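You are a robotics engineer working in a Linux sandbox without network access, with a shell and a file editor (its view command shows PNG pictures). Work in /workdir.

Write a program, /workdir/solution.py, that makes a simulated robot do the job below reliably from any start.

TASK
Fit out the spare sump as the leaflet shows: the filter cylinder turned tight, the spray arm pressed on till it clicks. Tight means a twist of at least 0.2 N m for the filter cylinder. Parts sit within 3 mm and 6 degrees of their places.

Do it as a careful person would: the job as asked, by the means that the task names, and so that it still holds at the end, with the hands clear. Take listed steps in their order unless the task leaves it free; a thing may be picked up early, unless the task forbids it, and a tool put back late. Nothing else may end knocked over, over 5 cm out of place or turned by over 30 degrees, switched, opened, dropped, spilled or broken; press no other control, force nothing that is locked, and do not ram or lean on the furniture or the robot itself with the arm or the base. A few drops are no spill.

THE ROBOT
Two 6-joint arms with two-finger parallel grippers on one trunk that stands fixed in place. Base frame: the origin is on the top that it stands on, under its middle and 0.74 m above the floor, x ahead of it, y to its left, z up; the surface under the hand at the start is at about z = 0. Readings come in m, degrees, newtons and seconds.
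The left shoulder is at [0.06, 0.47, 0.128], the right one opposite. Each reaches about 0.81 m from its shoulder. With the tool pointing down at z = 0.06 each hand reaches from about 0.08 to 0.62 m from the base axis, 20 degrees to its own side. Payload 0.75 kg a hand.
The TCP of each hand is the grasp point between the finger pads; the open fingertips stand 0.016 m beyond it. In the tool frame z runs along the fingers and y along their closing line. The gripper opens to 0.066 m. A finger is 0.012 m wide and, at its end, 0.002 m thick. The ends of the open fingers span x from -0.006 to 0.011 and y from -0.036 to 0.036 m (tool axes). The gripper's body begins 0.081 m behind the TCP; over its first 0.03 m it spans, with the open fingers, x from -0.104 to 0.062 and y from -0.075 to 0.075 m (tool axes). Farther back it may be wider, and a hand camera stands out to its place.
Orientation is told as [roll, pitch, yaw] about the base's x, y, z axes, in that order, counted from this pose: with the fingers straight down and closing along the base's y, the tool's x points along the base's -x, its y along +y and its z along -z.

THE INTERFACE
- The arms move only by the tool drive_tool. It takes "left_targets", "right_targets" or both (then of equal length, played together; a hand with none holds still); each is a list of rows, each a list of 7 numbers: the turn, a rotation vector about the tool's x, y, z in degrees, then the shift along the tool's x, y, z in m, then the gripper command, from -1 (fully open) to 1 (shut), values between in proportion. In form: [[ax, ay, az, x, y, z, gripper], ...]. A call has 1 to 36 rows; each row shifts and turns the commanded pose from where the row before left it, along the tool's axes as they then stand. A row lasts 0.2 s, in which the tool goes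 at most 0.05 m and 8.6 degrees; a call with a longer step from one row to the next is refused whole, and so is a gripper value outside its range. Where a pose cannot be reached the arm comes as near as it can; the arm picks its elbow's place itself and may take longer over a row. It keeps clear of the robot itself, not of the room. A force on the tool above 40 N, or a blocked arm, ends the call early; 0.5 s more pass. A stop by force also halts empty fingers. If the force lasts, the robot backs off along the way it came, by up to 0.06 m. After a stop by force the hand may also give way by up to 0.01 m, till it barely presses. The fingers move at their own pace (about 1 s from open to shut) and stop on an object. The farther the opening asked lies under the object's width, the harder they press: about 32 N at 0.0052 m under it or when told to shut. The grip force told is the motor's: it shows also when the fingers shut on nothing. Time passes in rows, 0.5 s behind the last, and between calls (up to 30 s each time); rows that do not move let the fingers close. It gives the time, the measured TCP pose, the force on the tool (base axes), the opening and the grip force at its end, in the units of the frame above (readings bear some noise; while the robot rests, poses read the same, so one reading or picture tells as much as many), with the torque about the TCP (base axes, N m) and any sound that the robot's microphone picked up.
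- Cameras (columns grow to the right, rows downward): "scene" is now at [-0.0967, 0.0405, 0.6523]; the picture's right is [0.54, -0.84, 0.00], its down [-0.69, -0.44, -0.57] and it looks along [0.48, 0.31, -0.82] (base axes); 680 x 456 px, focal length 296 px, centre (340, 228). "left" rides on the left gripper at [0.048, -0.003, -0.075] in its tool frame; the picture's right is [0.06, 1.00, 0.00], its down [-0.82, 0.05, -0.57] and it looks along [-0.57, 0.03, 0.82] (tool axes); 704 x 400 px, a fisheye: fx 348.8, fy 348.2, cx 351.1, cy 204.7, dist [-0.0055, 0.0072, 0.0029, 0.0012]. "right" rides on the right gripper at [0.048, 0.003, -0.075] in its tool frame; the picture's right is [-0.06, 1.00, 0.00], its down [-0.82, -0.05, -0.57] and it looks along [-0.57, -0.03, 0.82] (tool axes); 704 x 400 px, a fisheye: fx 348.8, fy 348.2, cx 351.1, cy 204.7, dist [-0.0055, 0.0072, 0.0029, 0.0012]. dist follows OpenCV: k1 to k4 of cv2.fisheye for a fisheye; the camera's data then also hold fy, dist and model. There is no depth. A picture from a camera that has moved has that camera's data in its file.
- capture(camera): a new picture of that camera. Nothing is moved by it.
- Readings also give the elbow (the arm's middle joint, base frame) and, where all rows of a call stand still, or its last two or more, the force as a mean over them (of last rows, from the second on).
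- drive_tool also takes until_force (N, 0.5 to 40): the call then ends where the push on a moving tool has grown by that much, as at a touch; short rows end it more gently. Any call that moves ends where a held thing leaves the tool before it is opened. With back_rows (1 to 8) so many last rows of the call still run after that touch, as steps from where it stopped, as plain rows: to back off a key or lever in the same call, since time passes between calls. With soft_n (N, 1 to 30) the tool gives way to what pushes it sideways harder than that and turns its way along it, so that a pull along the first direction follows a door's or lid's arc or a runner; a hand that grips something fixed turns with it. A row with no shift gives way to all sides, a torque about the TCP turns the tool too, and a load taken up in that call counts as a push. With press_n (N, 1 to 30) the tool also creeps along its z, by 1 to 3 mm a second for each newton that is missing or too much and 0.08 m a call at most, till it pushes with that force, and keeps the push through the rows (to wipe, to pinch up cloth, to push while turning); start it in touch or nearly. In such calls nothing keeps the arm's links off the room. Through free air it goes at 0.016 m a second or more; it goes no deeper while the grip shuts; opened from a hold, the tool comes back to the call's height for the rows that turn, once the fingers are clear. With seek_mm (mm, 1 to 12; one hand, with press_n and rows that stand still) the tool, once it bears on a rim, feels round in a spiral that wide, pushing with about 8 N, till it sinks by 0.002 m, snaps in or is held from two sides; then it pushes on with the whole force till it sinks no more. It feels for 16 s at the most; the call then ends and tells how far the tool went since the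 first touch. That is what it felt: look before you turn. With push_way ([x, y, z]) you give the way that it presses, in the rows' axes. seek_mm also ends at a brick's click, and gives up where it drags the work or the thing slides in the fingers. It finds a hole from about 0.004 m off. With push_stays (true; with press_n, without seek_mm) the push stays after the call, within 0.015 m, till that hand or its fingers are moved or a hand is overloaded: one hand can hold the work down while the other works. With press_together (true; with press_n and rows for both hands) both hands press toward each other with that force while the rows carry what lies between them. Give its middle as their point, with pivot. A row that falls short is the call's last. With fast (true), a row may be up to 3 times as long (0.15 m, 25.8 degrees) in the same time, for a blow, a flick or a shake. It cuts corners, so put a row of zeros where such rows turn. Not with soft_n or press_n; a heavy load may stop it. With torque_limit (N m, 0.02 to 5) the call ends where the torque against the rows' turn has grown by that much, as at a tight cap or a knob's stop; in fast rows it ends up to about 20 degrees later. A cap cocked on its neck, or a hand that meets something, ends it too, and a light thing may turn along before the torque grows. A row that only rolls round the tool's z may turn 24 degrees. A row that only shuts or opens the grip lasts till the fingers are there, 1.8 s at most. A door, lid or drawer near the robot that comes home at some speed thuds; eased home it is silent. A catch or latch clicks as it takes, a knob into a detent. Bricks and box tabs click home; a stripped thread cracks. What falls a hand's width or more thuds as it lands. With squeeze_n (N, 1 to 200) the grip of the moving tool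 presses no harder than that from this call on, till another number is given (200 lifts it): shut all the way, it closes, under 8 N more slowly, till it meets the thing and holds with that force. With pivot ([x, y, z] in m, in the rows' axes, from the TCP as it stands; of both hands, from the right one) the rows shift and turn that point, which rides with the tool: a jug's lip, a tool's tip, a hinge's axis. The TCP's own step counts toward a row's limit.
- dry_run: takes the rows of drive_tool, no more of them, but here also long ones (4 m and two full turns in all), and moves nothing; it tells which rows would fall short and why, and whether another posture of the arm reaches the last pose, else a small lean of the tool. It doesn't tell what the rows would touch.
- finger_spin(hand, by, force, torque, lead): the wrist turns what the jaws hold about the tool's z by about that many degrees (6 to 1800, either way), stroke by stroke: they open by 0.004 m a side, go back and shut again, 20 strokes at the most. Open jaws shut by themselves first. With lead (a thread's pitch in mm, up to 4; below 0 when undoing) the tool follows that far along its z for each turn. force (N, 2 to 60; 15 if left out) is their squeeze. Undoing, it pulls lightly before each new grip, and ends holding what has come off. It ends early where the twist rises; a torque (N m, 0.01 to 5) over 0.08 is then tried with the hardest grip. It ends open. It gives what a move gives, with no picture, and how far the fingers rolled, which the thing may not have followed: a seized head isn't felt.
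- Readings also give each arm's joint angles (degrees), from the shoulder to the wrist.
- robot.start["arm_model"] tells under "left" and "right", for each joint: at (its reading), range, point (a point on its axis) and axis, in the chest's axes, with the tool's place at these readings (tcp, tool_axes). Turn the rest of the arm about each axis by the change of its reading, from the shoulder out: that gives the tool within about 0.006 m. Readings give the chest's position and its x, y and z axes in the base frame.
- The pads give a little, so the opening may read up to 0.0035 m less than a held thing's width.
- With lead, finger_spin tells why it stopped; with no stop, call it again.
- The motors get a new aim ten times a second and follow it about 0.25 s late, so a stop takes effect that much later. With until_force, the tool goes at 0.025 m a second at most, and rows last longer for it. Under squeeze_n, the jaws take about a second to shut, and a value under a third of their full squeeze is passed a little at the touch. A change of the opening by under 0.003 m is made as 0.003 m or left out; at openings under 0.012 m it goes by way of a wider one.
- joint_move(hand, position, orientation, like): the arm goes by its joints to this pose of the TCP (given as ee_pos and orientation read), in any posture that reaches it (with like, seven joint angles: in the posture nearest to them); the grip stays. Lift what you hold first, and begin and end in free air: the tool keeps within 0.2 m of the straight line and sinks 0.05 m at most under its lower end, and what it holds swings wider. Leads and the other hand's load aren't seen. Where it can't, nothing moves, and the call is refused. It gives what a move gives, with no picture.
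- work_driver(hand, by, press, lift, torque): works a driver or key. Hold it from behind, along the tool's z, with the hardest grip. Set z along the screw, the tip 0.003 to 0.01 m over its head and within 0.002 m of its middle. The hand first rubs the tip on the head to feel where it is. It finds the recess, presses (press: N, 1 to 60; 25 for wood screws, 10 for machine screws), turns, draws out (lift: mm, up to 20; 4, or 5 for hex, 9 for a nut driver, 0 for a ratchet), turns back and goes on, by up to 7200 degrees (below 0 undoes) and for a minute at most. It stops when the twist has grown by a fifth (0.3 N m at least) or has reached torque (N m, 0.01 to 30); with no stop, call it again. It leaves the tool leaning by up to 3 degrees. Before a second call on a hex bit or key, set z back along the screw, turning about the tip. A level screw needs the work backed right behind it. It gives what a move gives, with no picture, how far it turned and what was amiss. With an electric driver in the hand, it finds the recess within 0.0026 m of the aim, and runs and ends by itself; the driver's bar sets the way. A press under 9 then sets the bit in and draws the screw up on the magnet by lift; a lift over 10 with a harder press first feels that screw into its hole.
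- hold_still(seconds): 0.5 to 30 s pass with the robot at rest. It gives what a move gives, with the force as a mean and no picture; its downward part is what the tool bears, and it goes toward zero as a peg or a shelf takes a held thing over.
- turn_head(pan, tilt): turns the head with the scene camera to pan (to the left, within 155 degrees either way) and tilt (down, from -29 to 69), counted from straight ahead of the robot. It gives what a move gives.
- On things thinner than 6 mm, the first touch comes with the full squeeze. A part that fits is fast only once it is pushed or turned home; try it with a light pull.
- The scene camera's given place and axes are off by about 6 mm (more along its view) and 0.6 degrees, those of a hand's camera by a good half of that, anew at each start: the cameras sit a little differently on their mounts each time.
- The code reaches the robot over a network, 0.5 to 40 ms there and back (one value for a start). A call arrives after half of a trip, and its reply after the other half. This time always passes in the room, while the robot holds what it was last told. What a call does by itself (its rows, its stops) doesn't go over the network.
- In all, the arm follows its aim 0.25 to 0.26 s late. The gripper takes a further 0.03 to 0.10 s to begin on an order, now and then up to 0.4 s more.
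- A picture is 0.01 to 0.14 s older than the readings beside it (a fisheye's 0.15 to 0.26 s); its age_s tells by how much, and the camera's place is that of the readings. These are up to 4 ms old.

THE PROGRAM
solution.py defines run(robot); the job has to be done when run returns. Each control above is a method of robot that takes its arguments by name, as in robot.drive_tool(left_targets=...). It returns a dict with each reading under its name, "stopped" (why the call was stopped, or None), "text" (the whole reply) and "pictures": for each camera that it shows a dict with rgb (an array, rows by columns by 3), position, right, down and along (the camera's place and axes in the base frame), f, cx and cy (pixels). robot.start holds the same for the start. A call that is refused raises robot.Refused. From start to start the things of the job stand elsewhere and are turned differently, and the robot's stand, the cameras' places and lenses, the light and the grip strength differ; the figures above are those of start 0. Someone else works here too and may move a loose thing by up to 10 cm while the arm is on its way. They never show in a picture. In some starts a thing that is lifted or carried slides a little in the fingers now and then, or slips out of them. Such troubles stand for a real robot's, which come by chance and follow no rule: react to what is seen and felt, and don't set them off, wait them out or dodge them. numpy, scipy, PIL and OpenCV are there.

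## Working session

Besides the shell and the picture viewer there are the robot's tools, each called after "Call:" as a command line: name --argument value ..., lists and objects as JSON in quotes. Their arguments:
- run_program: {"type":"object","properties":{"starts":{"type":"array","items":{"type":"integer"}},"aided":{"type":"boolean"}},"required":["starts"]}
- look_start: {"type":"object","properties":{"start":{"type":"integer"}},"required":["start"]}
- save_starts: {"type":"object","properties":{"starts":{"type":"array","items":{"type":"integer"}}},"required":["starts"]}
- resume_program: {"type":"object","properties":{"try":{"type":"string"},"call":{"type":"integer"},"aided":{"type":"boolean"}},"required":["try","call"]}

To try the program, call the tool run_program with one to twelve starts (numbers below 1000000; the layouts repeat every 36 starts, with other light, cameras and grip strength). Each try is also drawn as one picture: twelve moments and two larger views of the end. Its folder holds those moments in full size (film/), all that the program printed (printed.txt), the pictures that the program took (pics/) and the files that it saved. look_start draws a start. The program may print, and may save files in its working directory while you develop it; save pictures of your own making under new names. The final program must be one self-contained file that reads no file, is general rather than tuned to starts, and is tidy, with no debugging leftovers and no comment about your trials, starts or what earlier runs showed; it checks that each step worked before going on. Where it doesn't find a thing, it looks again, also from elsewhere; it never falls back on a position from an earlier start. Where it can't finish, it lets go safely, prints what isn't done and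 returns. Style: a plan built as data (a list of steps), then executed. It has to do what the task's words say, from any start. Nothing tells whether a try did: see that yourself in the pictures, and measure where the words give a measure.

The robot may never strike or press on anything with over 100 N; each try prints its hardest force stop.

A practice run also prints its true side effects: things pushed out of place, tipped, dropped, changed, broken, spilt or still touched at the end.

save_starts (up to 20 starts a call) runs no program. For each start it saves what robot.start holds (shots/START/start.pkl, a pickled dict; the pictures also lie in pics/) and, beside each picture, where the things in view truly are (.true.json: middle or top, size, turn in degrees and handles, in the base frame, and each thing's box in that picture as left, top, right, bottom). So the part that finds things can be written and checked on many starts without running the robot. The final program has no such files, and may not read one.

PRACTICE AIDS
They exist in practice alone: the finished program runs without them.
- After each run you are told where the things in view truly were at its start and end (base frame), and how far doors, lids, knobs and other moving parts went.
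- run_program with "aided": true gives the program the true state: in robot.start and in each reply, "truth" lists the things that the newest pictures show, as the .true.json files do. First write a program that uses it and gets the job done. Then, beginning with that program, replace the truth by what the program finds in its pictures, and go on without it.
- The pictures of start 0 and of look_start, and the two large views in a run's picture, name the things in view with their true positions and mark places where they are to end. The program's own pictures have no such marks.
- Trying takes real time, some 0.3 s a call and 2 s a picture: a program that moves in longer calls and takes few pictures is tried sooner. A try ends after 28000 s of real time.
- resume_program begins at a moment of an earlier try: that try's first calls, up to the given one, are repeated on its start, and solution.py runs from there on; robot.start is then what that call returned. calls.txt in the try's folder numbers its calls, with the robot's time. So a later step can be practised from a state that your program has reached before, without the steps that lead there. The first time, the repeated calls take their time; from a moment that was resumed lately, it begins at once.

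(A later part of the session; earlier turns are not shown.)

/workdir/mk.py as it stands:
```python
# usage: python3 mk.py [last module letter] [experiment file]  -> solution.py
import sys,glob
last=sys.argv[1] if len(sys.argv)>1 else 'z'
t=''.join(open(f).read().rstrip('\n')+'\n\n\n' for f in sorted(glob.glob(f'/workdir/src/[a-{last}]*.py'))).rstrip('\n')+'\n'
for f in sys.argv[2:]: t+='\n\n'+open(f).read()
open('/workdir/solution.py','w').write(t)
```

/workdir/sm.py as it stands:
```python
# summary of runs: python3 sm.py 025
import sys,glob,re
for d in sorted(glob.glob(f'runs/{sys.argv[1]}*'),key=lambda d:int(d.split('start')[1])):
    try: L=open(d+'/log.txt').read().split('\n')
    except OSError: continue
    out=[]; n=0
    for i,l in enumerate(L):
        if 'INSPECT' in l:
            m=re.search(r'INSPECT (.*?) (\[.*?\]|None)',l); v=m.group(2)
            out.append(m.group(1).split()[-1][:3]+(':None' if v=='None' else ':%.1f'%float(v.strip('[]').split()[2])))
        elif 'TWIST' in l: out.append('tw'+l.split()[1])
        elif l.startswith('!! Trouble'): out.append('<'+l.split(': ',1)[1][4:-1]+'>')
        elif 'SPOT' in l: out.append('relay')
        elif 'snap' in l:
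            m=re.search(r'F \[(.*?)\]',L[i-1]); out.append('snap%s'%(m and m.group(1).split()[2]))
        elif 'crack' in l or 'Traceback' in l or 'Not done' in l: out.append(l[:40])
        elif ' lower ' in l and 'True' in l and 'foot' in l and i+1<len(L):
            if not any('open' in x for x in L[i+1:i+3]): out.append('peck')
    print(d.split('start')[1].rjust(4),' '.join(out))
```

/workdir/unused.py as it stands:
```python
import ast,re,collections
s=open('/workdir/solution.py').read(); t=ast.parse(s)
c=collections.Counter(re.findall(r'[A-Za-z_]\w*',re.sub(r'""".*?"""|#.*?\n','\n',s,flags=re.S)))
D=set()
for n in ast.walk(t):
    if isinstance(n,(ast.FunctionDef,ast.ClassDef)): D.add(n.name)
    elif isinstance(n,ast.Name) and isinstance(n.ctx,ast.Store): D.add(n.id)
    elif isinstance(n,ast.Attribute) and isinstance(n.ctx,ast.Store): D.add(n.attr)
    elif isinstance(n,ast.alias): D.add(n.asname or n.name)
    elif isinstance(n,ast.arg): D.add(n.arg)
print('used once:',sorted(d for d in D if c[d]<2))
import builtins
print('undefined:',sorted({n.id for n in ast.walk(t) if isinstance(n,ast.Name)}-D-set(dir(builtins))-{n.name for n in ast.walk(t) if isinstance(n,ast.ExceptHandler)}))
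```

Call:
run_program --starts '[412,413,414,415,416,417,418,419,420,421,422,423]'

```text
start 412: the program ran to its end; ended at 563 s after 363 calls; force stops 0; side effects: none; picture: runs/040_start412/film.png
truly, at the start (base frame, m): flat filter screen middle [0.397, 0.178, 0.011], turned 92.0 degrees; bearing ring middle [0.353, -0.3, 0.006], turned 3.0 degrees; strainer basket middle [0.471, -0.2, 0.028], turned 40.0 degrees; short spray arm middle [0.242, -0.216, 0.013], turned -9.0 degrees; filter cylinder middle [0.559, -0.34, 0.034], turned -76.0 degrees; thumb nut middle [0.26, -0.551, 0.124], turned -90.0 degrees; chrome cover middle [0.385, 0.41, 0.011], turned 90.0 degrees; chrome cover middle [0.465, 0.407, 0.011], turned 90.0 degrees; chrome cover middle [0.305, 0.407, 0.011], turned 90.0 degrees; scrap tray middle [0.26, -0.437, 0.013], turned -92.0 degrees; pump housing middle [0.246, -0.605, 0.111], turned -90.0 degrees; blue handwheel middle [0.406, 0.322, 0.008], turned -90.0 degrees; green handwheel middle [0.32, 0.322, 0.008], turned -56.0 degrees; red handwheel middle [0.492, 0.322, 0.008], turned -73.0 degrees; stem cap middle [0.24, 0.565, 0.008], turned 90.0 degrees; leaflet middle [0.618, 0.625, 0.133], turned -90.0 degrees
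truly, at the end (base frame, m): flat filter screen middle [0.32, -0.065, 0.083], turned -90.0 degrees; strainer basket middle [0.32, -0.105, 0.083], turned -90.0 degrees; short spray arm middle [0.32, -0.025, 0.141], turned 91.0 degrees; filter cylinder middle [0.32, -0.105, 0.058], turned -106.0 degrees; thumb nut middle [0.26, -0.551, 0.124], turned -90.0 degrees; pump housing middle [0.246, -0.605, 0.111], turned -90.0 degrees; thumb nut middle [0.26, -0.659, 0.124], turned -90.0 degrees; new impeller middle [0.26, -0.605, 0.099], turned -90.0 degrees; stem cap middle [0.24, 0.565, 0.008], turned 90.0 degrees; scrap tray middle [0.26, -0.437, 0.013], turned -92.0 degrees; chrome cover middle [0.305, 0.407, 0.011], turned 90.0 degrees; leaflet middle [0.514, -0.605, 0.133], turned -90.0 degrees; chrome cover middle [0.385, 0.41, 0.011], turned 90.0 degrees; scaled impeller middle [0.245, -0.75, 0.012], turned -70.0 degrees; green handwheel middle [0.32, 0.322, 0.008], turned -56.0 degrees; chrome cover middle [0.465, 0.407, 0.011], turned 90.0 degrees
The sump is fitted out.

start 413: the program ran to its end; ended at 520 s after 327 calls; force stops 0; side effects: none; picture: runs/040_start413/film.png
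truly, at the start (base frame, m): flat filter screen middle [0.365, 0.085, 0.011], turned -164.0 degrees; bearing ring middle [0.174, -0.341, 0.006], turned 91.0 degrees; strainer basket middle [0.447, -0.195, 0.028], turned -153.0 degrees; short spray arm middle [0.365, -0.276, 0.013], turned 1.0 degrees; filter cylinder middle [0.555, -0.325, 0.034], turned -108.0 degrees; thumb nut middle [0.26, -0.601, 0.124], turned -90.0 degrees; stem cap middle [0.24, 0.515, 0.008], turned 90.0 degrees; chrome cover middle [0.305, 0.357, 0.011], turned 90.0 degrees; chrome cover middle [0.385, 0.36, 0.011], turned 90.0 degrees; scrap tray middle [0.26, -0.487, 0.013], turned -92.0 degrees; pump housing middle [0.247, -0.655, 0.111], turned -90.0 degrees; chrome cover middle [0.465, 0.357, 0.011], turned 90.0 degrees; green handwheel middle [0.32, 0.272, 0.008], turned -56.0 degrees; blue handwheel middle [0.406, 0.272, 0.008], turned -90.0 degrees; thumb nut middle [0.26, -0.709, 0.124], turned -90.0 degrees; leaflet middle [0.618, 0.575, 0.133], turned -90.0 degrees
truly, at the end (base frame, m): flat filter screen middle [0.32, -0.115, 0.083], turned -90.0 degrees; strainer basket middle [0.319, -0.155, 0.083], turned 90.0 degrees; short spray arm middle [0.32, -0.075, 0.141], turned -90.0 degrees; filter cylinder middle [0.32, -0.155, 0.058], turned 41.0 degrees; thumb nut middle [0.26, -0.601, 0.124], turned -90.0 degrees; pump housing middle [0.247, -0.655, 0.111], turned -90.0 degrees; thumb nut middle [0.26, -0.709, 0.124], turned -90.0 degrees; stem cap middle [0.24, 0.515, 0.008], turned 90.0 degrees; scrap tray middle [0.26, -0.487, 0.013], turned -92.0 degrees; chrome cover middle [0.305, 0.357, 0.011], turned 90.0 degrees; leaflet middle [0.514, -0.655, 0.133],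 turned -90.0 degrees; chrome cover middle [0.385, 0.36, 0.011], turned 90.0 degrees; scaled impeller middle [0.245, -0.8, 0.012], turned -70.0 degrees; chrome cover middle [0.465, 0.357, 0.011], turned 90.0 degrees; green handwheel middle [0.32, 0.272, 0.008], turned -56.0 degrees; leaflet middle [0.618, 0.575, 0.133], turned -90.0 degrees
The sump is fitted out.

start 414: the program ran to its end; ended at 425 s after 316 calls; force stops 0; side effects: none; picture: runs/040_start414/film.png
truly, at the start (base frame, m): flat filter screen middle [0.306, 0.46, 0.011], turned -78.0 degrees; bearing ring middle [0.204, -0.044, 0.006], turned -1.0 degrees; strainer basket middle [0.336, -0.018, 0.028], turned 78.0 degrees; short spray arm middle [0.323, 0.073, 0.013], turned -3.0 degrees; filter cylinder middle [0.418, -0.04, 0.034], turned -99.0 degrees; thumb nut middle [0.26, -0.359, 0.124], turned -90.0 degrees; pump housing middle [0.246, -0.305, 0.111], turned -90.0 degrees; new impeller middle [0.26, -0.305, 0.099], turned -90.0 degrees; thumb nut middle [0.26, -0.251, 0.124], turned -90.0 degrees; scaled impeller middle [0.245, -0.45, 0.012], turned -70.0 degrees; leaflet middle [0.621, 0.228, 0.133], turned -90.0 degrees; leaflet middle [0.514, -0.305, 0.133], turned -90.0 degrees; blue handwheel middle [0.406, 0.622, 0.008], turned -90.0 degrees; green handwheel middle [0.32, 0.622, 0.008], turned -56.0 degrees; red handwheel middle [0.492, 0.622, 0.008], turned -73.0 degrees
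truly, at the end (base frame, m): flat filter screen middle [0.319, 0.235, 0.083], turned -90.0 degrees; strainer basket middle [0.319, 0.195, 0.083], turned -90.0 degrees; short spray arm middle [0.32, 0.275, 0.141], turned -91.0 degrees; filter cylinder middle [0.32, 0.195, 0.058], turned -162.0 degrees; thumb nut middle [0.26, -0.359, 0.124], turned -90.0 degrees; scaled impeller middle [0.245, -0.45, 0.012], turned -70.0 degrees; green handwheel middle [0.32, 0.622, 0.008], turned -56.0 degrees; pump housing middle [0.246, -0.305, 0.111], turned -90.0 degrees; chrome cover middle [0.305, 0.707, 0.011], turned 90.0 degrees; blue handwheel middle [0.406, 0.622, 0.008], turned -90.0 degrees; thumb nut middle [0.26, -0.251, 0.124], turned -90.0 degrees; chrome cover middle [0.385, 0.71, 0.011], turned 90.0 degrees; red handwheel middle [0.492, 0.622, 0.008], turned -73.0 degrees; chrome cover middle [0.465, 0.707, 0.011], turned 90.0 degrees; leaflet middle [0.514, -0.305, 0.133], turned -90.0 degrees; stem cap middle [0.24, 0.865, 0.008], turned 90.0 degrees
The sump is fitted out.

start 415: the program ran to its end; ended at 441 s after 306 calls; force stops 0; side effects: none; picture: runs/040_start415/film.png
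truly, at the start (base frame, m): flat filter screen middle [0.353, 0.436, 0.011], turned -112.0 degrees; bearing ring middle [0.136, 0.0, 0.006], turned 140.0 degrees; strainer basket middle [0.351, -0.026, 0.028], turned -133.0 degrees; short spray arm middle [0.343, 0.079, 0.013], turned -3.0 degrees; filter cylinder middle [0.443, -0.02, 0.034], turned -79.0 degrees; thumb nut middle [0.26, -0.359, 0.124], turned -90.0 degrees; pump housing middle [0.246, -0.305, 0.111], turned -90.0 degrees; new impeller middle [0.26, -0.305, 0.099], turned -90.0 degrees; thumb nut middle [0.26, -0.251, 0.124], turned -90.0 degrees; scaled impeller middle [0.245, -0.45, 0.012], turned -70.0 degrees; leaflet middle [0.619, 0.235, 0.133], turned -90.0 degrees; leaflet middle [0.514, -0.305, 0.133], turned -90.0 degrees; green handwheel middle [0.32, 0.622, 0.008], turned -56.0 degrees; blue handwheel middle [0.406, 0.622, 0.008], turned -90.0 degrees; red handwheel middle [0.492, 0.622, 0.008], turned -73.0 degrees
truly, at the end (base frame, m): flat filter screen middle [0.32, 0.235, 0.083], turned -90.0 degrees; strainer basket middle [0.32, 0.194, 0.083], turned 88.0 degrees; short spray arm middle [0.32, 0.275, 0.141], turned -91.0 degrees; filter cylinder middle [0.32, 0.195, 0.058], turned -152.0 degrees; thumb nut middle [0.26, -0.359, 0.124], turned -90.0 degrees; scaled impeller middle [0.245, -0.45, 0.012], turned -70.0 degrees; pump housing middle [0.246, -0.305, 0.111], turned -90.0 degrees; green handwheel middle [0.32, 0.622, 0.008], turned -56.0 degrees; blue handwheel middle [0.406, 0.622, 0.008], turned -90.0 degrees; chrome cover middle [0.305, 0.707, 0.011], turned 90.0 degrees; thumb nut middle [0.26, -0.251, 0.124], turned -90.0 degrees; chrome cover middle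 [0.385, 0.71, 0.011], turned 90.0 degrees; red handwheel middle [0.492, 0.622, 0.008], turned -73.0 degrees; chrome cover middle [0.465, 0.707, 0.011], turned 90.0 degrees; leaflet middle [0.514, -0.305, 0.133], turned -90.0 degrees; stem cap middle [0.24, 0.865, 0.008], turned 90.0 degrees
The sump is fitted out.

start 416: the program ran to its end; ended at 478 s after 317 calls; force stops 0; side effects: none; picture: runs/040_start416/film.png
truly, at the start (base frame, m): flat filter screen middle [0.385, 0.46, 0.011], turned -78.0 degrees; bearing ring middle [0.157, 0.038, 0.006], turned -113.0 degrees; strainer basket middle [0.448, -0.029, 0.028], turned -149.0 degrees; short spray arm middle [0.36, 0.077, 0.013], turned -1.0 degrees; filter cylinder middle [0.361, -0.089, 0.034], turned -89.0 degrees; thumb nut middle [0.26, -0.359, 0.124], turned -90.0 degrees; pump housing middle [0.246, -0.305, 0.111], turned -90.0 degrees; new impeller middle [0.26, -0.305, 0.099], turned -90.0 degrees; thumb nut middle [0.26, -0.251, 0.124], turned -90.0 degrees; scaled impeller middle [0.245, -0.45, 0.012], turned -70.0 degrees; leaflet middle [0.514, -0.305, 0.133], turned -90.0 degrees; leaflet middle [0.616, 0.225, 0.133], turned -89.0 degrees
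truly, at the end (base frame, m): flat filter screen middle [0.319, 0.235, 0.083], turned -90.0 degrees; strainer basket middle [0.32, 0.195, 0.083], turned -90.0 degrees; short spray arm middle [0.32, 0.275, 0.141], turned -91.0 degrees; filter cylinder middle [0.32, 0.195, 0.058], turned -105.0 degrees; thumb nut middle [0.26, -0.359, 0.124], turned -90.0 degrees; scaled impeller middle [0.245, -0.45, 0.012], turned -70.0 degrees; pump housing middle [0.246, -0.305, 0.111], turned -90.0 degrees; green handwheel middle [0.32, 0.622, 0.008], turned -56.0 degrees; thumb nut middle [0.26, -0.251, 0.124], turned -90.0 degrees; chrome cover middle [0.305, 0.707, 0.011], turned 90.0 degrees; blue handwheel middle [0.406, 0.622, 0.008], turned -90.0 degrees; chrome cover middle [0.385, 0.71, 0.011], turned 90.0 degrees; red handwheel middle [0.492, 0.622, 0.008], turned -73.0 degrees; chrome cover middle [0.465, 0.707, 0.011], turned 90.0 degrees; leaflet middle [0.514, -0.305, 0.133], turned -90.0 degrees; stem cap middle [0.24, 0.865, 0.008], turned 90.0 degrees
Trouble as I try to lay the flat filter screen into the sump: the flat filter screen isn't where it was.
Trouble as I try to set the strainer basket into the cylinder: the left arm can't reach that far.
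The sump is fitted out.

start 417: the program ran to its end; ended at 790 s after 477 calls; force stops 0; side effects: none; picture: runs/040_start417/film.png
truly, at the start (base frame, m): flat filter screen middle [0.337, 0.169, 0.011], turned 3.0 degrees; bearing ring middle [0.312, -0.313, 0.006], turned -101.0 degrees; strainer basket middle [0.1, -0.223, 0.028], turned -170.0 degrees; short spray arm middle [0.356, -0.226, 0.013], turned 6.0 degrees; filter cylinder middle [0.467, -0.318, 0.034], turned -110.0 degrees; chrome cover middle [0.385, 0.41, 0.011], turned 90.0 degrees; thumb nut middle [0.26, -0.551, 0.124], turned -90.0 degrees; chrome cover middle [0.465, 0.407, 0.011], turned 90.0 degrees; chrome cover middle [0.305, 0.407, 0.011], turned 90.0 degrees; scrap tray middle [0.26, -0.437, 0.013], turned -92.0 degrees; blue handwheel middle [0.406, 0.322, 0.008], turned -90.0 degrees; green handwheel middle [0.32, 0.322, 0.008], turned -56.0 degrees; red handwheel middle [0.492, 0.322, 0.008], turned -73.0 degrees; stem cap middle [0.24, 0.565, 0.008], turned 90.0 degrees; leaflet middle [0.619, 0.625, 0.133], turned -90.0 degrees; pump housing middle [0.246, -0.605, 0.111], turned -90.0 degrees
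truly, at the end (base frame, m): flat filter screen middle [0.32, -0.065, 0.083], turned -90.0 degrees; strainer basket middle [0.32, -0.106, 0.083], turned 90.0 degrees; short spray arm middle [0.32, -0.025, 0.141], turned -90.0 degrees; filter cylinder middle [0.32, -0.105, 0.058], turned -150.0 degrees; thumb nut middle [0.26, -0.551, 0.124], turned -90.0 degrees; pump housing middle [0.246, -0.605, 0.111], turned -90.0 degrees; thumb nut middle [0.26, -0.659, 0.124], turned -90.0 degrees; new impeller middle [0.26, -0.605, 0.099], turned -90.0 degrees; stem cap middle [0.24, 0.565, 0.008], turned 90.0 degrees; scrap tray middle [0.26, -0.437, 0.013], turned -92.0 degrees; chrome cover middle [0.305, 0.407, 0.011], turned 90.0 degrees; chrome cover middle [0.385, 0.41, 0.011], turned 90.0 degrees; leaflet middle [0.513, -0.605, 0.133], turned -90.0 degrees; scaled impeller middle [0.245, -0.75, 0.012], turned -70.0 degrees; green handwheel middle [0.32, 0.322, 0.008], turned -56.0 degrees; chrome cover middle [0.465, 0.407, 0.011], turned 90.0 degrees
Trouble as I try to lay the flat filter screen into the sump: the flat filter screen slipped out of the fingers.
Trouble as I try to set the filter cylinder into the bore: the filter cylinder isn't where it was.
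Trouble as I try to set the filter cylinder into the bore: the filter cylinder slipped out of the fingers.
Trouble as I try to put the spray arm on the spindle: the spray arm slipped out of the fingers.
The sump is fitted out.

start 418: the program ran to its end; ended at 452 s after 311 calls; force stops 0; side effects: none; picture: runs/040_start418/film.png
truly, at the start (base frame, m): flat filter screen middle [0.351, 0.035, 0.011], turned 134.0 degrees; bearing ring middle [0.268, -0.414, 0.006], turned -124.0 degrees; strainer basket middle [0.415, -0.421, 0.028], turned -19.0 degrees; short spray arm middle [0.329, -0.336, 0.013], turned -5.0 degrees; filter cylinder middle [0.519, -0.431, 0.034], turned 144.0 degrees; stem cap middle [0.24, 0.465, 0.008], turned 90.0 degrees; chrome cover middle [0.305, 0.307, 0.011], turned 90.0 degrees; chrome cover middle [0.385, 0.31, 0.011], turned 90.0 degrees; chrome cover middle [0.465, 0.307, 0.011], turned 90.0 degrees; thumb nut middle [0.26, -0.651, 0.124], turned -90.0 degrees; leaflet middle [0.618, 0.525, 0.133], turned -90.0 degrees; green handwheel middle [0.32, 0.222, 0.008], turned -56.0 degrees; scrap tray middle [0.26, -0.537, 0.013], turned -92.0 degrees; blue handwheel middle [0.406, 0.222, 0.008], turned -90.0 degrees; red handwheel middle [0.492, 0.222, 0.008], turned -73.0 degrees; pump housing middle [0.247, -0.705, 0.111], turned -90.0 degrees
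truly, at the end (base frame, m): flat filter screen middle [0.32, -0.165, 0.083], turned -90.0 degrees; strainer basket middle [0.321, -0.204, 0.083], turned -90.0 degrees; short spray arm middle [0.32, -0.125, 0.141], turned -90.0 degrees; filter cylinder middle [0.32, -0.205, 0.058], turned -48.0 degrees; thumb nut middle [0.26, -0.651, 0.124], turned -90.0 degrees; pump housing middle [0.247, -0.705, 0.111], turned -90.0 degrees; thumb nut middle [0.26, -0.759, 0.124], turned -90.0 degrees; scrap tray middle [0.26, -0.537, 0.013], turned -92.0 degrees; stem cap middle [0.24, 0.465, 0.008], turned 90.0 degrees; leaflet middle [0.514, -0.705, 0.133], turned -90.0 degrees; chrome cover middle [0.305, 0.307, 0.011], turned 90.0 degrees; chrome cover middle [0.385, 0.31, 0.011], turned 90.0 degrees; leaflet middle [0.618, 0.525, 0.133], turned -90.0 degrees; chrome cover middle [0.465, 0.307, 0.011], turned 90.0 degrees; scaled impeller middle [0.245, -0.85, 0.012], turned -70.0 degrees; green handwheel middle [0.32, 0.222, 0.008], turned -56.0 degrees
Trouble as I try to put the spray arm on the spindle: the spray arm isn't where it was.
The sump is fitted out.

start 419: the program ran to its end; ended at 436 s after 316 calls; force stops 0; side effects: none; picture: runs/040_start419/film.png
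truly, at the start (base frame, m): flat filter screen middle [0.369, 0.096, 0.011], turned 24.0 degrees; bearing ring middle [0.219, -0.331, 0.006], turned -81.0 degrees; strainer basket middle [0.358, -0.354, 0.028], turned 73.0 degrees; short spray arm middle [0.272, -0.267, 0.013], turned -1.0 degrees; filter cylinder middle [0.478, -0.38, 0.034], turned -111.0 degrees; stem cap middle [0.24, 0.515, 0.008], turned 90.0 degrees; chrome cover middle [0.305, 0.357, 0.011], turned 90.0 degrees; chrome cover middle [0.385, 0.36, 0.011], turned 90.0 degrees; thumb nut middle [0.26, -0.601, 0.124], turned -90.0 degrees; chrome cover middle [0.465, 0.357, 0.011], turned 90.0 degrees; green handwheel middle [0.32, 0.272, 0.008], turned -56.0 degrees; scrap tray middle [0.26, -0.487, 0.013], turned -92.0 degrees; blue handwheel middle [0.406, 0.272, 0.008], turned -90.0 degrees; leaflet middle [0.618, 0.575, 0.133], turned -90.0 degrees; pump housing middle [0.247, -0.655, 0.111], turned -90.0 degrees; red handwheel middle [0.492, 0.272, 0.008], turned -73.0 degrees
truly, at the end (base frame, m): flat filter screen middle [0.32, -0.114, 0.083], turned -90.0 degrees; strainer basket middle [0.321, -0.156, 0.083], turned -90.0 degrees; short spray arm middle [0.32, -0.075, 0.141], turned 90.0 degrees; filter cylinder middle [0.32, -0.155, 0.058], turned -67.0 degrees; thumb nut middle [0.26, -0.601, 0.124], turned -90.0 degrees; pump housing middle [0.247, -0.655, 0.111], turned -90.0 degrees; new impeller middle [0.26, -0.655, 0.099], turned -90.0 degrees; thumb nut middle [0.26, -0.709, 0.124], turned -90.0 degrees; stem cap middle [0.24, 0.515, 0.008], turned 90.0 degrees; scrap tray middle [0.26, -0.487, 0.013], turned -92.0 degrees; leaflet middle [0.514, -0.655, 0.133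], turned -90.0 degrees; chrome cover middle [0.305, 0.357, 0.011], turned 90.0 degrees; chrome cover middle [0.385, 0.36, 0.011], turned 90.0 degrees; scaled impeller middle [0.245, -0.8, 0.012], turned -70.0 degrees; chrome cover middle [0.465, 0.357, 0.011], turned 90.0 degrees; green handwheel middle [0.32, 0.272, 0.008], turned -56.0 degrees
The sump is fitted out.

start 420: the program ran to its end; ended at 545 s after 339 calls; force stops 0; side effects: none; picture: runs/040_start420/film.png
truly, at the start (base frame, m): flat filter screen middle [0.209, 0.135, 0.011], turned -177.0 degrees; bearing ring middle [0.184, -0.304, 0.006], turned -60.0 degrees; strainer basket middle [0.382, -0.339, 0.028], turned -44.0 degrees; short spray arm middle [0.237, -0.211, 0.013], turned -7.0 degrees; filter cylinder middle [0.495, -0.295, 0.034], turned -88.0 degrees; thumb nut middle [0.26, -0.551, 0.124], turned -90.0 degrees; chrome cover middle [0.385, 0.41, 0.011], turned 90.0 degrees; pump housing middle [0.246, -0.605, 0.111], turned -90.0 degrees; chrome cover middle [0.465, 0.407, 0.011], turned 90.0 degrees; leaflet middle [0.514, -0.605, 0.133], turned -90.0 degrees; chrome cover middle [0.305, 0.407, 0.011], turned 90.0 degrees; thumb nut middle [0.26, -0.659, 0.124], turned -90.0 degrees; scrap tray middle [0.26, -0.437, 0.013], turned -92.0 degrees; blue handwheel middle [0.406, 0.322, 0.008], turned -90.0 degrees; green handwheel middle [0.32, 0.322, 0.008], turned -56.0 degrees; red handwheel middle [0.492, 0.322, 0.008], turned -73.0 degrees
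truly, at the end (base frame, m): flat filter screen middle [0.319, -0.065, 0.083], turned -90.0 degrees; strainer basket middle [0.32, -0.105, 0.083], turned 90.0 degrees; short spray arm middle [0.32, -0.025, 0.141], turned 90.0 degrees; filter cylinder middle [0.32, -0.105, 0.058], turned -74.0 degrees; thumb nut middle [0.26, -0.551, 0.124], turned -90.0 degrees; pump housing middle [0.246, -0.605, 0.111], turned -90.0 degrees; thumb nut middle [0.26, -0.659, 0.124], turned -90.0 degrees; new impeller middle [0.26, -0.605, 0.099], turned -90.0 degrees; stem cap middle [0.24, 0.565, 0.008], turned 90.0 degrees; scrap tray middle [0.26, -0.437, 0.013], turned -92.0 degrees; chrome cover middle [0.305, 0.407, 0.011], turned 90.0 degrees; chrome cover middle [0.385, 0.41, 0.011], turned 90.0 degrees; leaflet middle [0.514, -0.605, 0.133], turned -90.0 degrees; scaled impeller middle [0.245, -0.75, 0.012], turned -70.0 degrees; green handwheel middle [0.32, 0.322, 0.008], turned -56.0 degrees; chrome cover middle [0.465, 0.407, 0.011], turned 90.0 degrees
Trouble as I try to set the filter cylinder into the bore: the filter cylinder isn't where it was.
The sump is fitted out.

start 421: the program ran to its end; ended at 549 s after 376 calls; force stops 0; side effects: none; picture: runs/040_start421/film.png
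truly, at the start (base frame, m): flat filter screen middle [0.345, 0.148, 0.011], turned 149.0 degrees; bearing ring middle [0.117, -0.268, 0.006], turned 141.0 degrees; strainer basket middle [0.392, -0.3, 0.028], turned -141.0 degrees; short spray arm middle [0.331, -0.215, 0.013], turned 0.0 degrees; filter cylinder middle [0.481, -0.303, 0.034], turned -84.0 degrees; thumb nut middle [0.26, -0.551, 0.124], turned -90.0 degrees; chrome cover middle [0.385, 0.41, 0.011], turned 90.0 degrees; chrome cover middle [0.465, 0.407, 0.011], turned 90.0 degrees; chrome cover middle [0.305, 0.407, 0.011], turned 90.0 degrees; scrap tray middle [0.26, -0.437, 0.013], turned -92.0 degrees; blue handwheel middle [0.406, 0.322, 0.008], turned -90.0 degrees; pump housing middle [0.246, -0.605, 0.111], turned -90.0 degrees; green handwheel middle [0.32, 0.322, 0.008], turned -56.0 degrees; red handwheel middle [0.492, 0.322, 0.008], turned -73.0 degrees; stem cap middle [0.24, 0.565, 0.008], turned 90.0 degrees; leaflet middle [0.618, 0.625, 0.133], turned -90.0 degrees
truly, at the end (base frame, m): flat filter screen middle [0.32, -0.065, 0.083], turned -90.0 degrees; strainer basket middle [0.319, -0.105, 0.083], turned 89.0 degrees; short spray arm middle [0.32, -0.025, 0.141], turned -90.0 degrees; filter cylinder middle [0.32, -0.105, 0.058], turned -130.0 degrees; thumb nut middle [0.26, -0.551, 0.124], turned -90.0 degrees; pump housing middle [0.246, -0.605, 0.111], turned -90.0 degrees; thumb nut middle [0.26, -0.659, 0.124], turned -90.0 degrees; new impeller middle [0.26, -0.605, 0.099], turned -90.0 degrees; stem cap middle [0.24, 0.565, 0.008], turned 90.0 degrees; scrap tray middle [0.26, -0.437, 0.013], turned -92.0 degrees; chrome cover middle [0.305, 0.407,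 0.011], turned 90.0 degrees; chrome cover middle [0.385, 0.41, 0.011], turned 90.0 degrees; leaflet middle [0.514, -0.605, 0.133], turned -90.0 degrees; scaled impeller middle [0.245, -0.75, 0.012], turned -70.0 degrees; green handwheel middle [0.32, 0.322, 0.008], turned -56.0 degrees; chrome cover middle [0.465, 0.407, 0.011], turned 90.0 degrees
The sump is fitted out.

start 422: the program ran to its end; ended at 492 s after 338 calls; force stops 0; side effects: none; picture: runs/040_start422/film.png
truly, at the start (base frame, m): flat filter screen middle [0.284, 0.446, 0.011], turned -150.0 degrees; bearing ring middle [0.442, 0.157, 0.006], turned 86.0 degrees; strainer basket middle [0.178, -0.003, 0.028], turned -110.0 degrees; short spray arm middle [0.368, 0.086, 0.013], turned 3.0 degrees; filter cylinder middle [0.382, -0.033, 0.034], turned -82.0 degrees; thumb nut middle [0.26, -0.359, 0.124], turned -90.0 degrees; pump housing middle [0.246, -0.305, 0.111], turned -90.0 degrees; new impeller middle [0.26, -0.305, 0.099], turned -90.0 degrees; thumb nut middle [0.26, -0.251, 0.124], turned -90.0 degrees; scaled impeller middle [0.245, -0.45, 0.012], turned -70.0 degrees; leaflet middle [0.514, -0.305, 0.133], turned -90.0 degrees; green handwheel middle [0.32, 0.622, 0.008], turned -56.0 degrees
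truly, at the end (base frame, m): flat filter screen middle [0.32, 0.235, 0.083], turned -91.0 degrees; strainer basket middle [0.32, 0.194, 0.083], turned 91.0 degrees; short spray arm middle [0.32, 0.275, 0.141], turned 89.0 degrees; filter cylinder middle [0.32, 0.195, 0.058], turned -134.0 degrees; thumb nut middle [0.26, -0.359, 0.124], turned -90.0 degrees; scaled impeller middle [0.245, -0.45, 0.012], turned -70.0 degrees; pump housing middle [0.246, -0.305, 0.111], turned -90.0 degrees; green handwheel middle [0.32, 0.622, 0.008], turned -56.0 degrees; chrome cover middle [0.305, 0.707, 0.011], turned 90.0 degrees; thumb nut middle [0.26, -0.251, 0.124], turned -90.0 degrees; blue handwheel middle [0.406, 0.622, 0.008], turned -90.0 degrees; chrome cover middle [0.385, 0.71, 0.011], turned 90.0 degrees; red handwheel middle [0.492, 0.622, 0.008], turned -73.0 degrees; chrome cover middle [0.465, 0.707, 0.011], turned 90.0 degrees; leaflet middle [0.514, -0.305, 0.133], turned -90.0 degrees
Trouble as I try to lay the flat filter screen into the sump: the flat filter screen isn't where it was.
The sump is fitted out.

start 423: the program ran to its end; ended at 512 s after 346 calls; force stops 0; side effects: none; picture: runs/040_start423/film.png
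truly, at the start (base frame, m): flat filter screen middle [0.224, 0.164, 0.011], turned -168.0 degrees; bearing ring middle [0.11, -0.189, 0.006], turned -51.0 degrees; strainer basket middle [0.466, -0.122, 0.028], turned 90.0 degrees; short spray arm middle [0.333, -0.245, 0.013], turned 3.0 degrees; filter cylinder middle [0.432, -0.326, 0.034], turned 87.0 degrees; thumb nut middle [0.26, -0.551, 0.124], turned -90.0 degrees; chrome cover middle [0.385, 0.41, 0.011], turned 90.0 degrees; chrome cover middle [0.465, 0.407, 0.011], turned 90.0 degrees; chrome cover middle [0.305, 0.407, 0.011], turned 90.0 degrees; scrap tray middle [0.26, -0.437, 0.013], turned -92.0 degrees; blue handwheel middle [0.406, 0.322, 0.008], turned -90.0 degrees; pump housing middle [0.246, -0.605, 0.111], turned -90.0 degrees; green handwheel middle [0.32, 0.322, 0.008], turned -56.0 degrees; red handwheel middle [0.492, 0.322, 0.008], turned -73.0 degrees; stem cap middle [0.24, 0.565, 0.008], turned 90.0 degrees; leaflet middle [0.514, -0.605, 0.133], turned -90.0 degrees
truly, at the end (base frame, m): flat filter screen middle [0.32, -0.065, 0.083], turned -91.0 degrees; bearing ring middle [0.32, -0.025, 0.122], turned 98.0 degrees; strainer basket middle [0.32, -0.104, 0.083], turned 90.0 degrees; short spray arm middle [0.32, -0.025, 0.141], turned -90.0 degrees; filter cylinder middle [0.32, -0.105, 0.058], turned 56.0 degrees; thumb nut middle [0.26, -0.551, 0.124], turned -90.0 degrees; pump housing middle [0.246, -0.605, 0.111], turned -90.0 degrees; thumb nut middle [0.26, -0.659, 0.124], turned -90.0 degrees; new impeller middle [0.26, -0.605, 0.099], turned -90.0 degrees; stem cap middle [0.24, 0.565, 0.008], turned 90.0 degrees; scrap tray middle [0.26, -0.437, 0.013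], turned -92.0 degrees; chrome cover middle [0.305, 0.407, 0.011], turned 90.0 degrees; leaflet middle [0.514, -0.605, 0.133], turned -90.0 degrees; chrome cover middle [0.385, 0.41, 0.011], turned 90.0 degrees; scaled impeller middle [0.245, -0.75, 0.012], turned -70.0 degrees; green handwheel middle [0.32, 0.322, 0.008], turned -56.0 degrees
The sump is fitted out.
```

```bash
cd /workdir; python3 sm.py 040 | cut -c1-230; grep -n -B14 -A8 "can't reach" runs/040_start416/log.txt | grep -v "      ->" | cut -c1-175
```

```text
 412 relay scr:72.1 cyl:26.4 twNone tw93 tw0 cyl:23.4 bas:54.9 rin:117.0 arm:128.0 snap23.5 arm:126.9
 413 relay scr:72.3 cyl:26.6 twNone tw77 tw1 cyl:23.6 bas:55.0 rin:116.9 arm:128.1 snap24.9 arm:126.8
 414 scr:71.8 cyl:26.1 twNone tw85 tw1 cyl:23.7 bas:55.6 rin:115.8 arm:128.4 snap21.3 arm:126.9
 415 scr:73.6 cyl:25.9 twNone tw105 tw1 cyl:23.2 bas:55.5 rin:116.6 arm:128.0 snap29.2 arm:127.0
 416 <flat filter screen isn't where it was> scr:72.1 cyl:26.0 twNone tw93 tw1 cyl:23.3 <left arm can't reach that far> bas:54.3 rin:116.9 arm:128.0 snap20.1 arm:126.9
 417 relay <flat filter screen slipped out of the fingers> scr:72.7 <filter cylinder isn't where it was> <filter cylinder slipped out of the fingers> relay cyl:26.5 twNone tw90 tw1 cyl:23.6 bas:55.2 rin:117.2 <spray arm slipped ou
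 418 scr:72.7 cyl:26.3 twNone tw76 tw1 cyl:23.4 bas:55.2 rin:117.4 <spray arm isn't where it was> arm:127.8 snap22.6 arm:126.9
 419 scr:73.1 cyl:26.2 twNone tw77 tw5 cyl:23.5 bas:55.2 rin:116.6 arm:128.2 snap20.7 arm:127.1
 420 scr:74.0 <filter cylinder isn't where it was> cyl:26.0 twNone tw96 tw0 cyl:23.0 bas:55.4 rin:116.4 arm:128.1 snap20.7 arm:127.2
 421 relay peck scr:72.3 cyl:26.4 twNone tw74 tw0 cyl:23.3 bas:55.3 rin:118.4 rin:117.0 arm:128.2 snap28.9 arm:127.2
 422 <flat filter screen isn't where it was> scr:None scr:74.0 cyl:25.9 twNone tw89 tw1 cyl:23.2 bas:55.1 rin:116.8 arm:128.2 snap22. arm:127.1
 423 relay scr:73.1 cyl:26.2 twNone tw78 tw2 cyl:23.4 bas:55.2 rin:117.1 arm:128.0 snap24.1 arm:126.8
144-    #168 drive 3 [330.3 198.3  99.4] z[ 0.1 -0.2] yaw-61.7 F [-1.1  0.8  0.1] [-0.09 -0.04  0.08]
145-   #168 open 0.066 0.0661 F [-1.1  0.8  0.1] [-0.09 -0.04  0.08] [330.3 198.3  99.4] z[ 0.1 -0.2] yaw-61.7
146-  TWIST 1 of 105 z 99.4
147-    d29 #171 sump 1.00 n107 [ 0.1 -1.   0.2 -0.1  0.2 -0.1] 
149-    d30 #171 cylinder 0.93 n164 [ 0.2  0.2 -0.7  0.3  0.2 -0. ] 
150-  INSPECT filter cylinder [39.7  0.1 23.3] z[0.3 0.2] yaw-105.4
151-== #171 51s fit strainer basket
152- #171 HOLD strainer basket left direct=True w0.039 z0.051 yaw114 tilt-20 cost2.3 at [455.7 -27.3   0. ] z[0. 0.] yaw24.0
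153-  #171 route left n9 to [403.  -7. 151.] worst 0.0
154-     arrived [-0.8  0.4 -2.4  0.6 -0.  -0.1] F [-4.4  5.1 -1.9]
155-    d31 #174 r basket 0.83 n103 [ 0.3 -1.4  0.6 -0.2 -0.2 17.8] 
157-== #174 52s take strainer basket
158:!! Trouble as I try to set the strainer basket into the cylinder: the left arm can't reach that far.
159-== #174 52s recover
160-   #175 open 0.066 0.0661 F [-0.6  0.6 -1.5] [0.04 0.02 0.03] [402.2  -7.5 149.4] z[  7.9 -17.5] yaw-66.1
161-== #176 52s fit strainer basket
162- #176 HOLD strainer basket left direct=True w0.039 z0.051 yaw-58 tilt20 cost2.5 at [458.3 -26.3   0. ] z[0. 0.] yaw31.8
163-  #176 route left n33 to [425.  27. 143.] worst 0.0
164-     arrived [-0.2 -0.7  2.2 -0.4 -0.3  0.2] F [ 5.4 -5.2  0.7]
165-    d32 #179 r basket 0.92 n126 [ 2.2 -0.5 -0.6 -0.3 -0.3 -0.5] 
```

```bash
cd /workdir && grep -E "arrived|route|HOLD|!!|SPOT|SURVEY" runs/040_start417/log.txt | awk '/HOLD filter cyl/{f=1} f' | cut -c1-170 | head -34
```

```text
 #140 HOLD filter cylinder right direct=True w0.056 z0.059 yaw-105 tilt-0 cost0.0 at [ 456.7 -305.5    0. ] z[0. 0.] yaw0.0
  #140 route right n14 to [ 456. -308.  167.] worst 0.1
     arrived [ 2.8  0.8  1.5  1.1 -0.3  0.2] F [4.5 1.5 1.4]
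!! Trouble as I try to set the filter cylinder into the bore: the filter cylinder isn't where it was.
  #148 route right n23 to [ 260. -540.  300.] worst 0.0
     arrived [-0.2  0.4  0.7  0.8 -0.9  0.1] F [ 2.9 -0.1  2.6]
 #152 SURVEY [('leaf', 531, 623, 0), ('leaf', 520, -53, 0), ('leaf', 417, -597, 0), ('sump', 327, -63, -89), ('scre', 327, -63, -89), ('arm', 360, -220, 6), ('cyli', 556,
 #152 HOLD filter cylinder right direct=True w0.056 z0.059 yaw90 tilt-0 cost0.5 at [ 555.6 -320.     0. ] z[0. 0.] yaw0.0
  #152 route right n28 to [ 516. -317.  167.] worst 0.0
     arrived [-3.2  1.  -1.1 -0.7  0.4  0.4] F [-5.3 -1.5 -1. ]
  #155 route right n17 to [ 558. -316.  167.] worst 0.4
     arrived [ 1.9 -4.1 -1.5  0.   0.1 -0.5] F [-7.3 -1.9 -2. ]
  #178 route right n113 to [ 317. -101.  169.] worst 0.4
!! Trouble as I try to set the filter cylinder into the bore: the filter cylinder slipped out of the fingers.
  #181 route right n28 to [ 260. -540.  300.] worst 0.0
     arrived [-1.9 -2.   1.6  0.8 -1.5  0.2] F [ 2.1 -1.3  2.7]
 #185 SURVEY [('leaf', 523, 627, 0), ('leaf', 509, -49, 0), ('leaf', 406, -590, 0), ('sump', 317, -58, -89), ('scre', 317, -58, -89), ('arm', 351, -216, 6), ('cyli', 370,
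 #185 HOLD filter cylinder right direct=False w0.056 z0.059 yaw56 tilt30 cost10.0 at [ 370.2 -278.    25.5] z[-32.  -47.4] yaw-34.0
  #185 route right n15 to [ 342. -392.  125.] worst 0.0
     arrived [-0.8 -1.8 -0.5 -0.8  0.5 -0.2] F [0.5 0.4 2.2]
  #188 route right n15 to [ 316. -375.  125.] worst 0.4
     arrived [ 0.4  0.4  0.3  0.3 -0.6  0.1] F [3.1 1.  1.2]
 SPOT [ 160. -300.    0.] z[0. 0.] yaw-0.1
  #209 route right n24 to [ 160. -292.  102.] worst 0.0
     arrived [ 3.1  0.8 -0.1 -0.3 -1.1 -0. ] F [0.5 0.7 0.1]
 #222 HOLD filter cylinder right direct=True w0.056 z0.059 yaw90 tilt-0 cost0.0 at [ 160.6 -298.8    0. ] z[0. 0.] yaw0.0
  #222 route right n11 to [ 161. -296.  167.] worst 0.0
     arrived [-0.1  0.1  1.5  0.1  0.2 -0.1] F [1.3 2.3 2.3]
  #238 route right n37 to [ 317. -101.  169.] worst 0.1
     arrived [ 0.   0.2 -1.4 -0.5  0.1 -0.2] F [-2.1 -3.4 -1.6]
  #269 route right n41 to [316. -97. 138.] worst 0.0
     arrived [ 3.   0.1 11.1  1.3 -0.9 -0.3] F [-0.2  0.7  1.8]
 #301 HOLD strainer basket right direct=True w0.0106 z0.051 yaw10 tilt-0 cost0.0 at [  97.7 -213.2    0. ] z[0. 0.] yaw10.0
  #301 route right n28 to [ 101. -213.  159.] worst 0.0
```

```bash
cd /workdir && rm -rf src_040 && cp -r src src_040 && python3 mk.py && cp solution.py solution_041.py && python3 unused.py; awk 'length>100{print FILENAME": "FNR}' solution.py; wc -l solution.py; grep -nE "open\(|pickle|imwrite|truth|TRUTH|say\(|time\." solution.py | head; md5sum solution.py
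```

```text
used once: ['__post_init__']
undefined: []
1864 solution.py
81e53d6cc75dfdc51a82d0811875b1cc  solution.py
```

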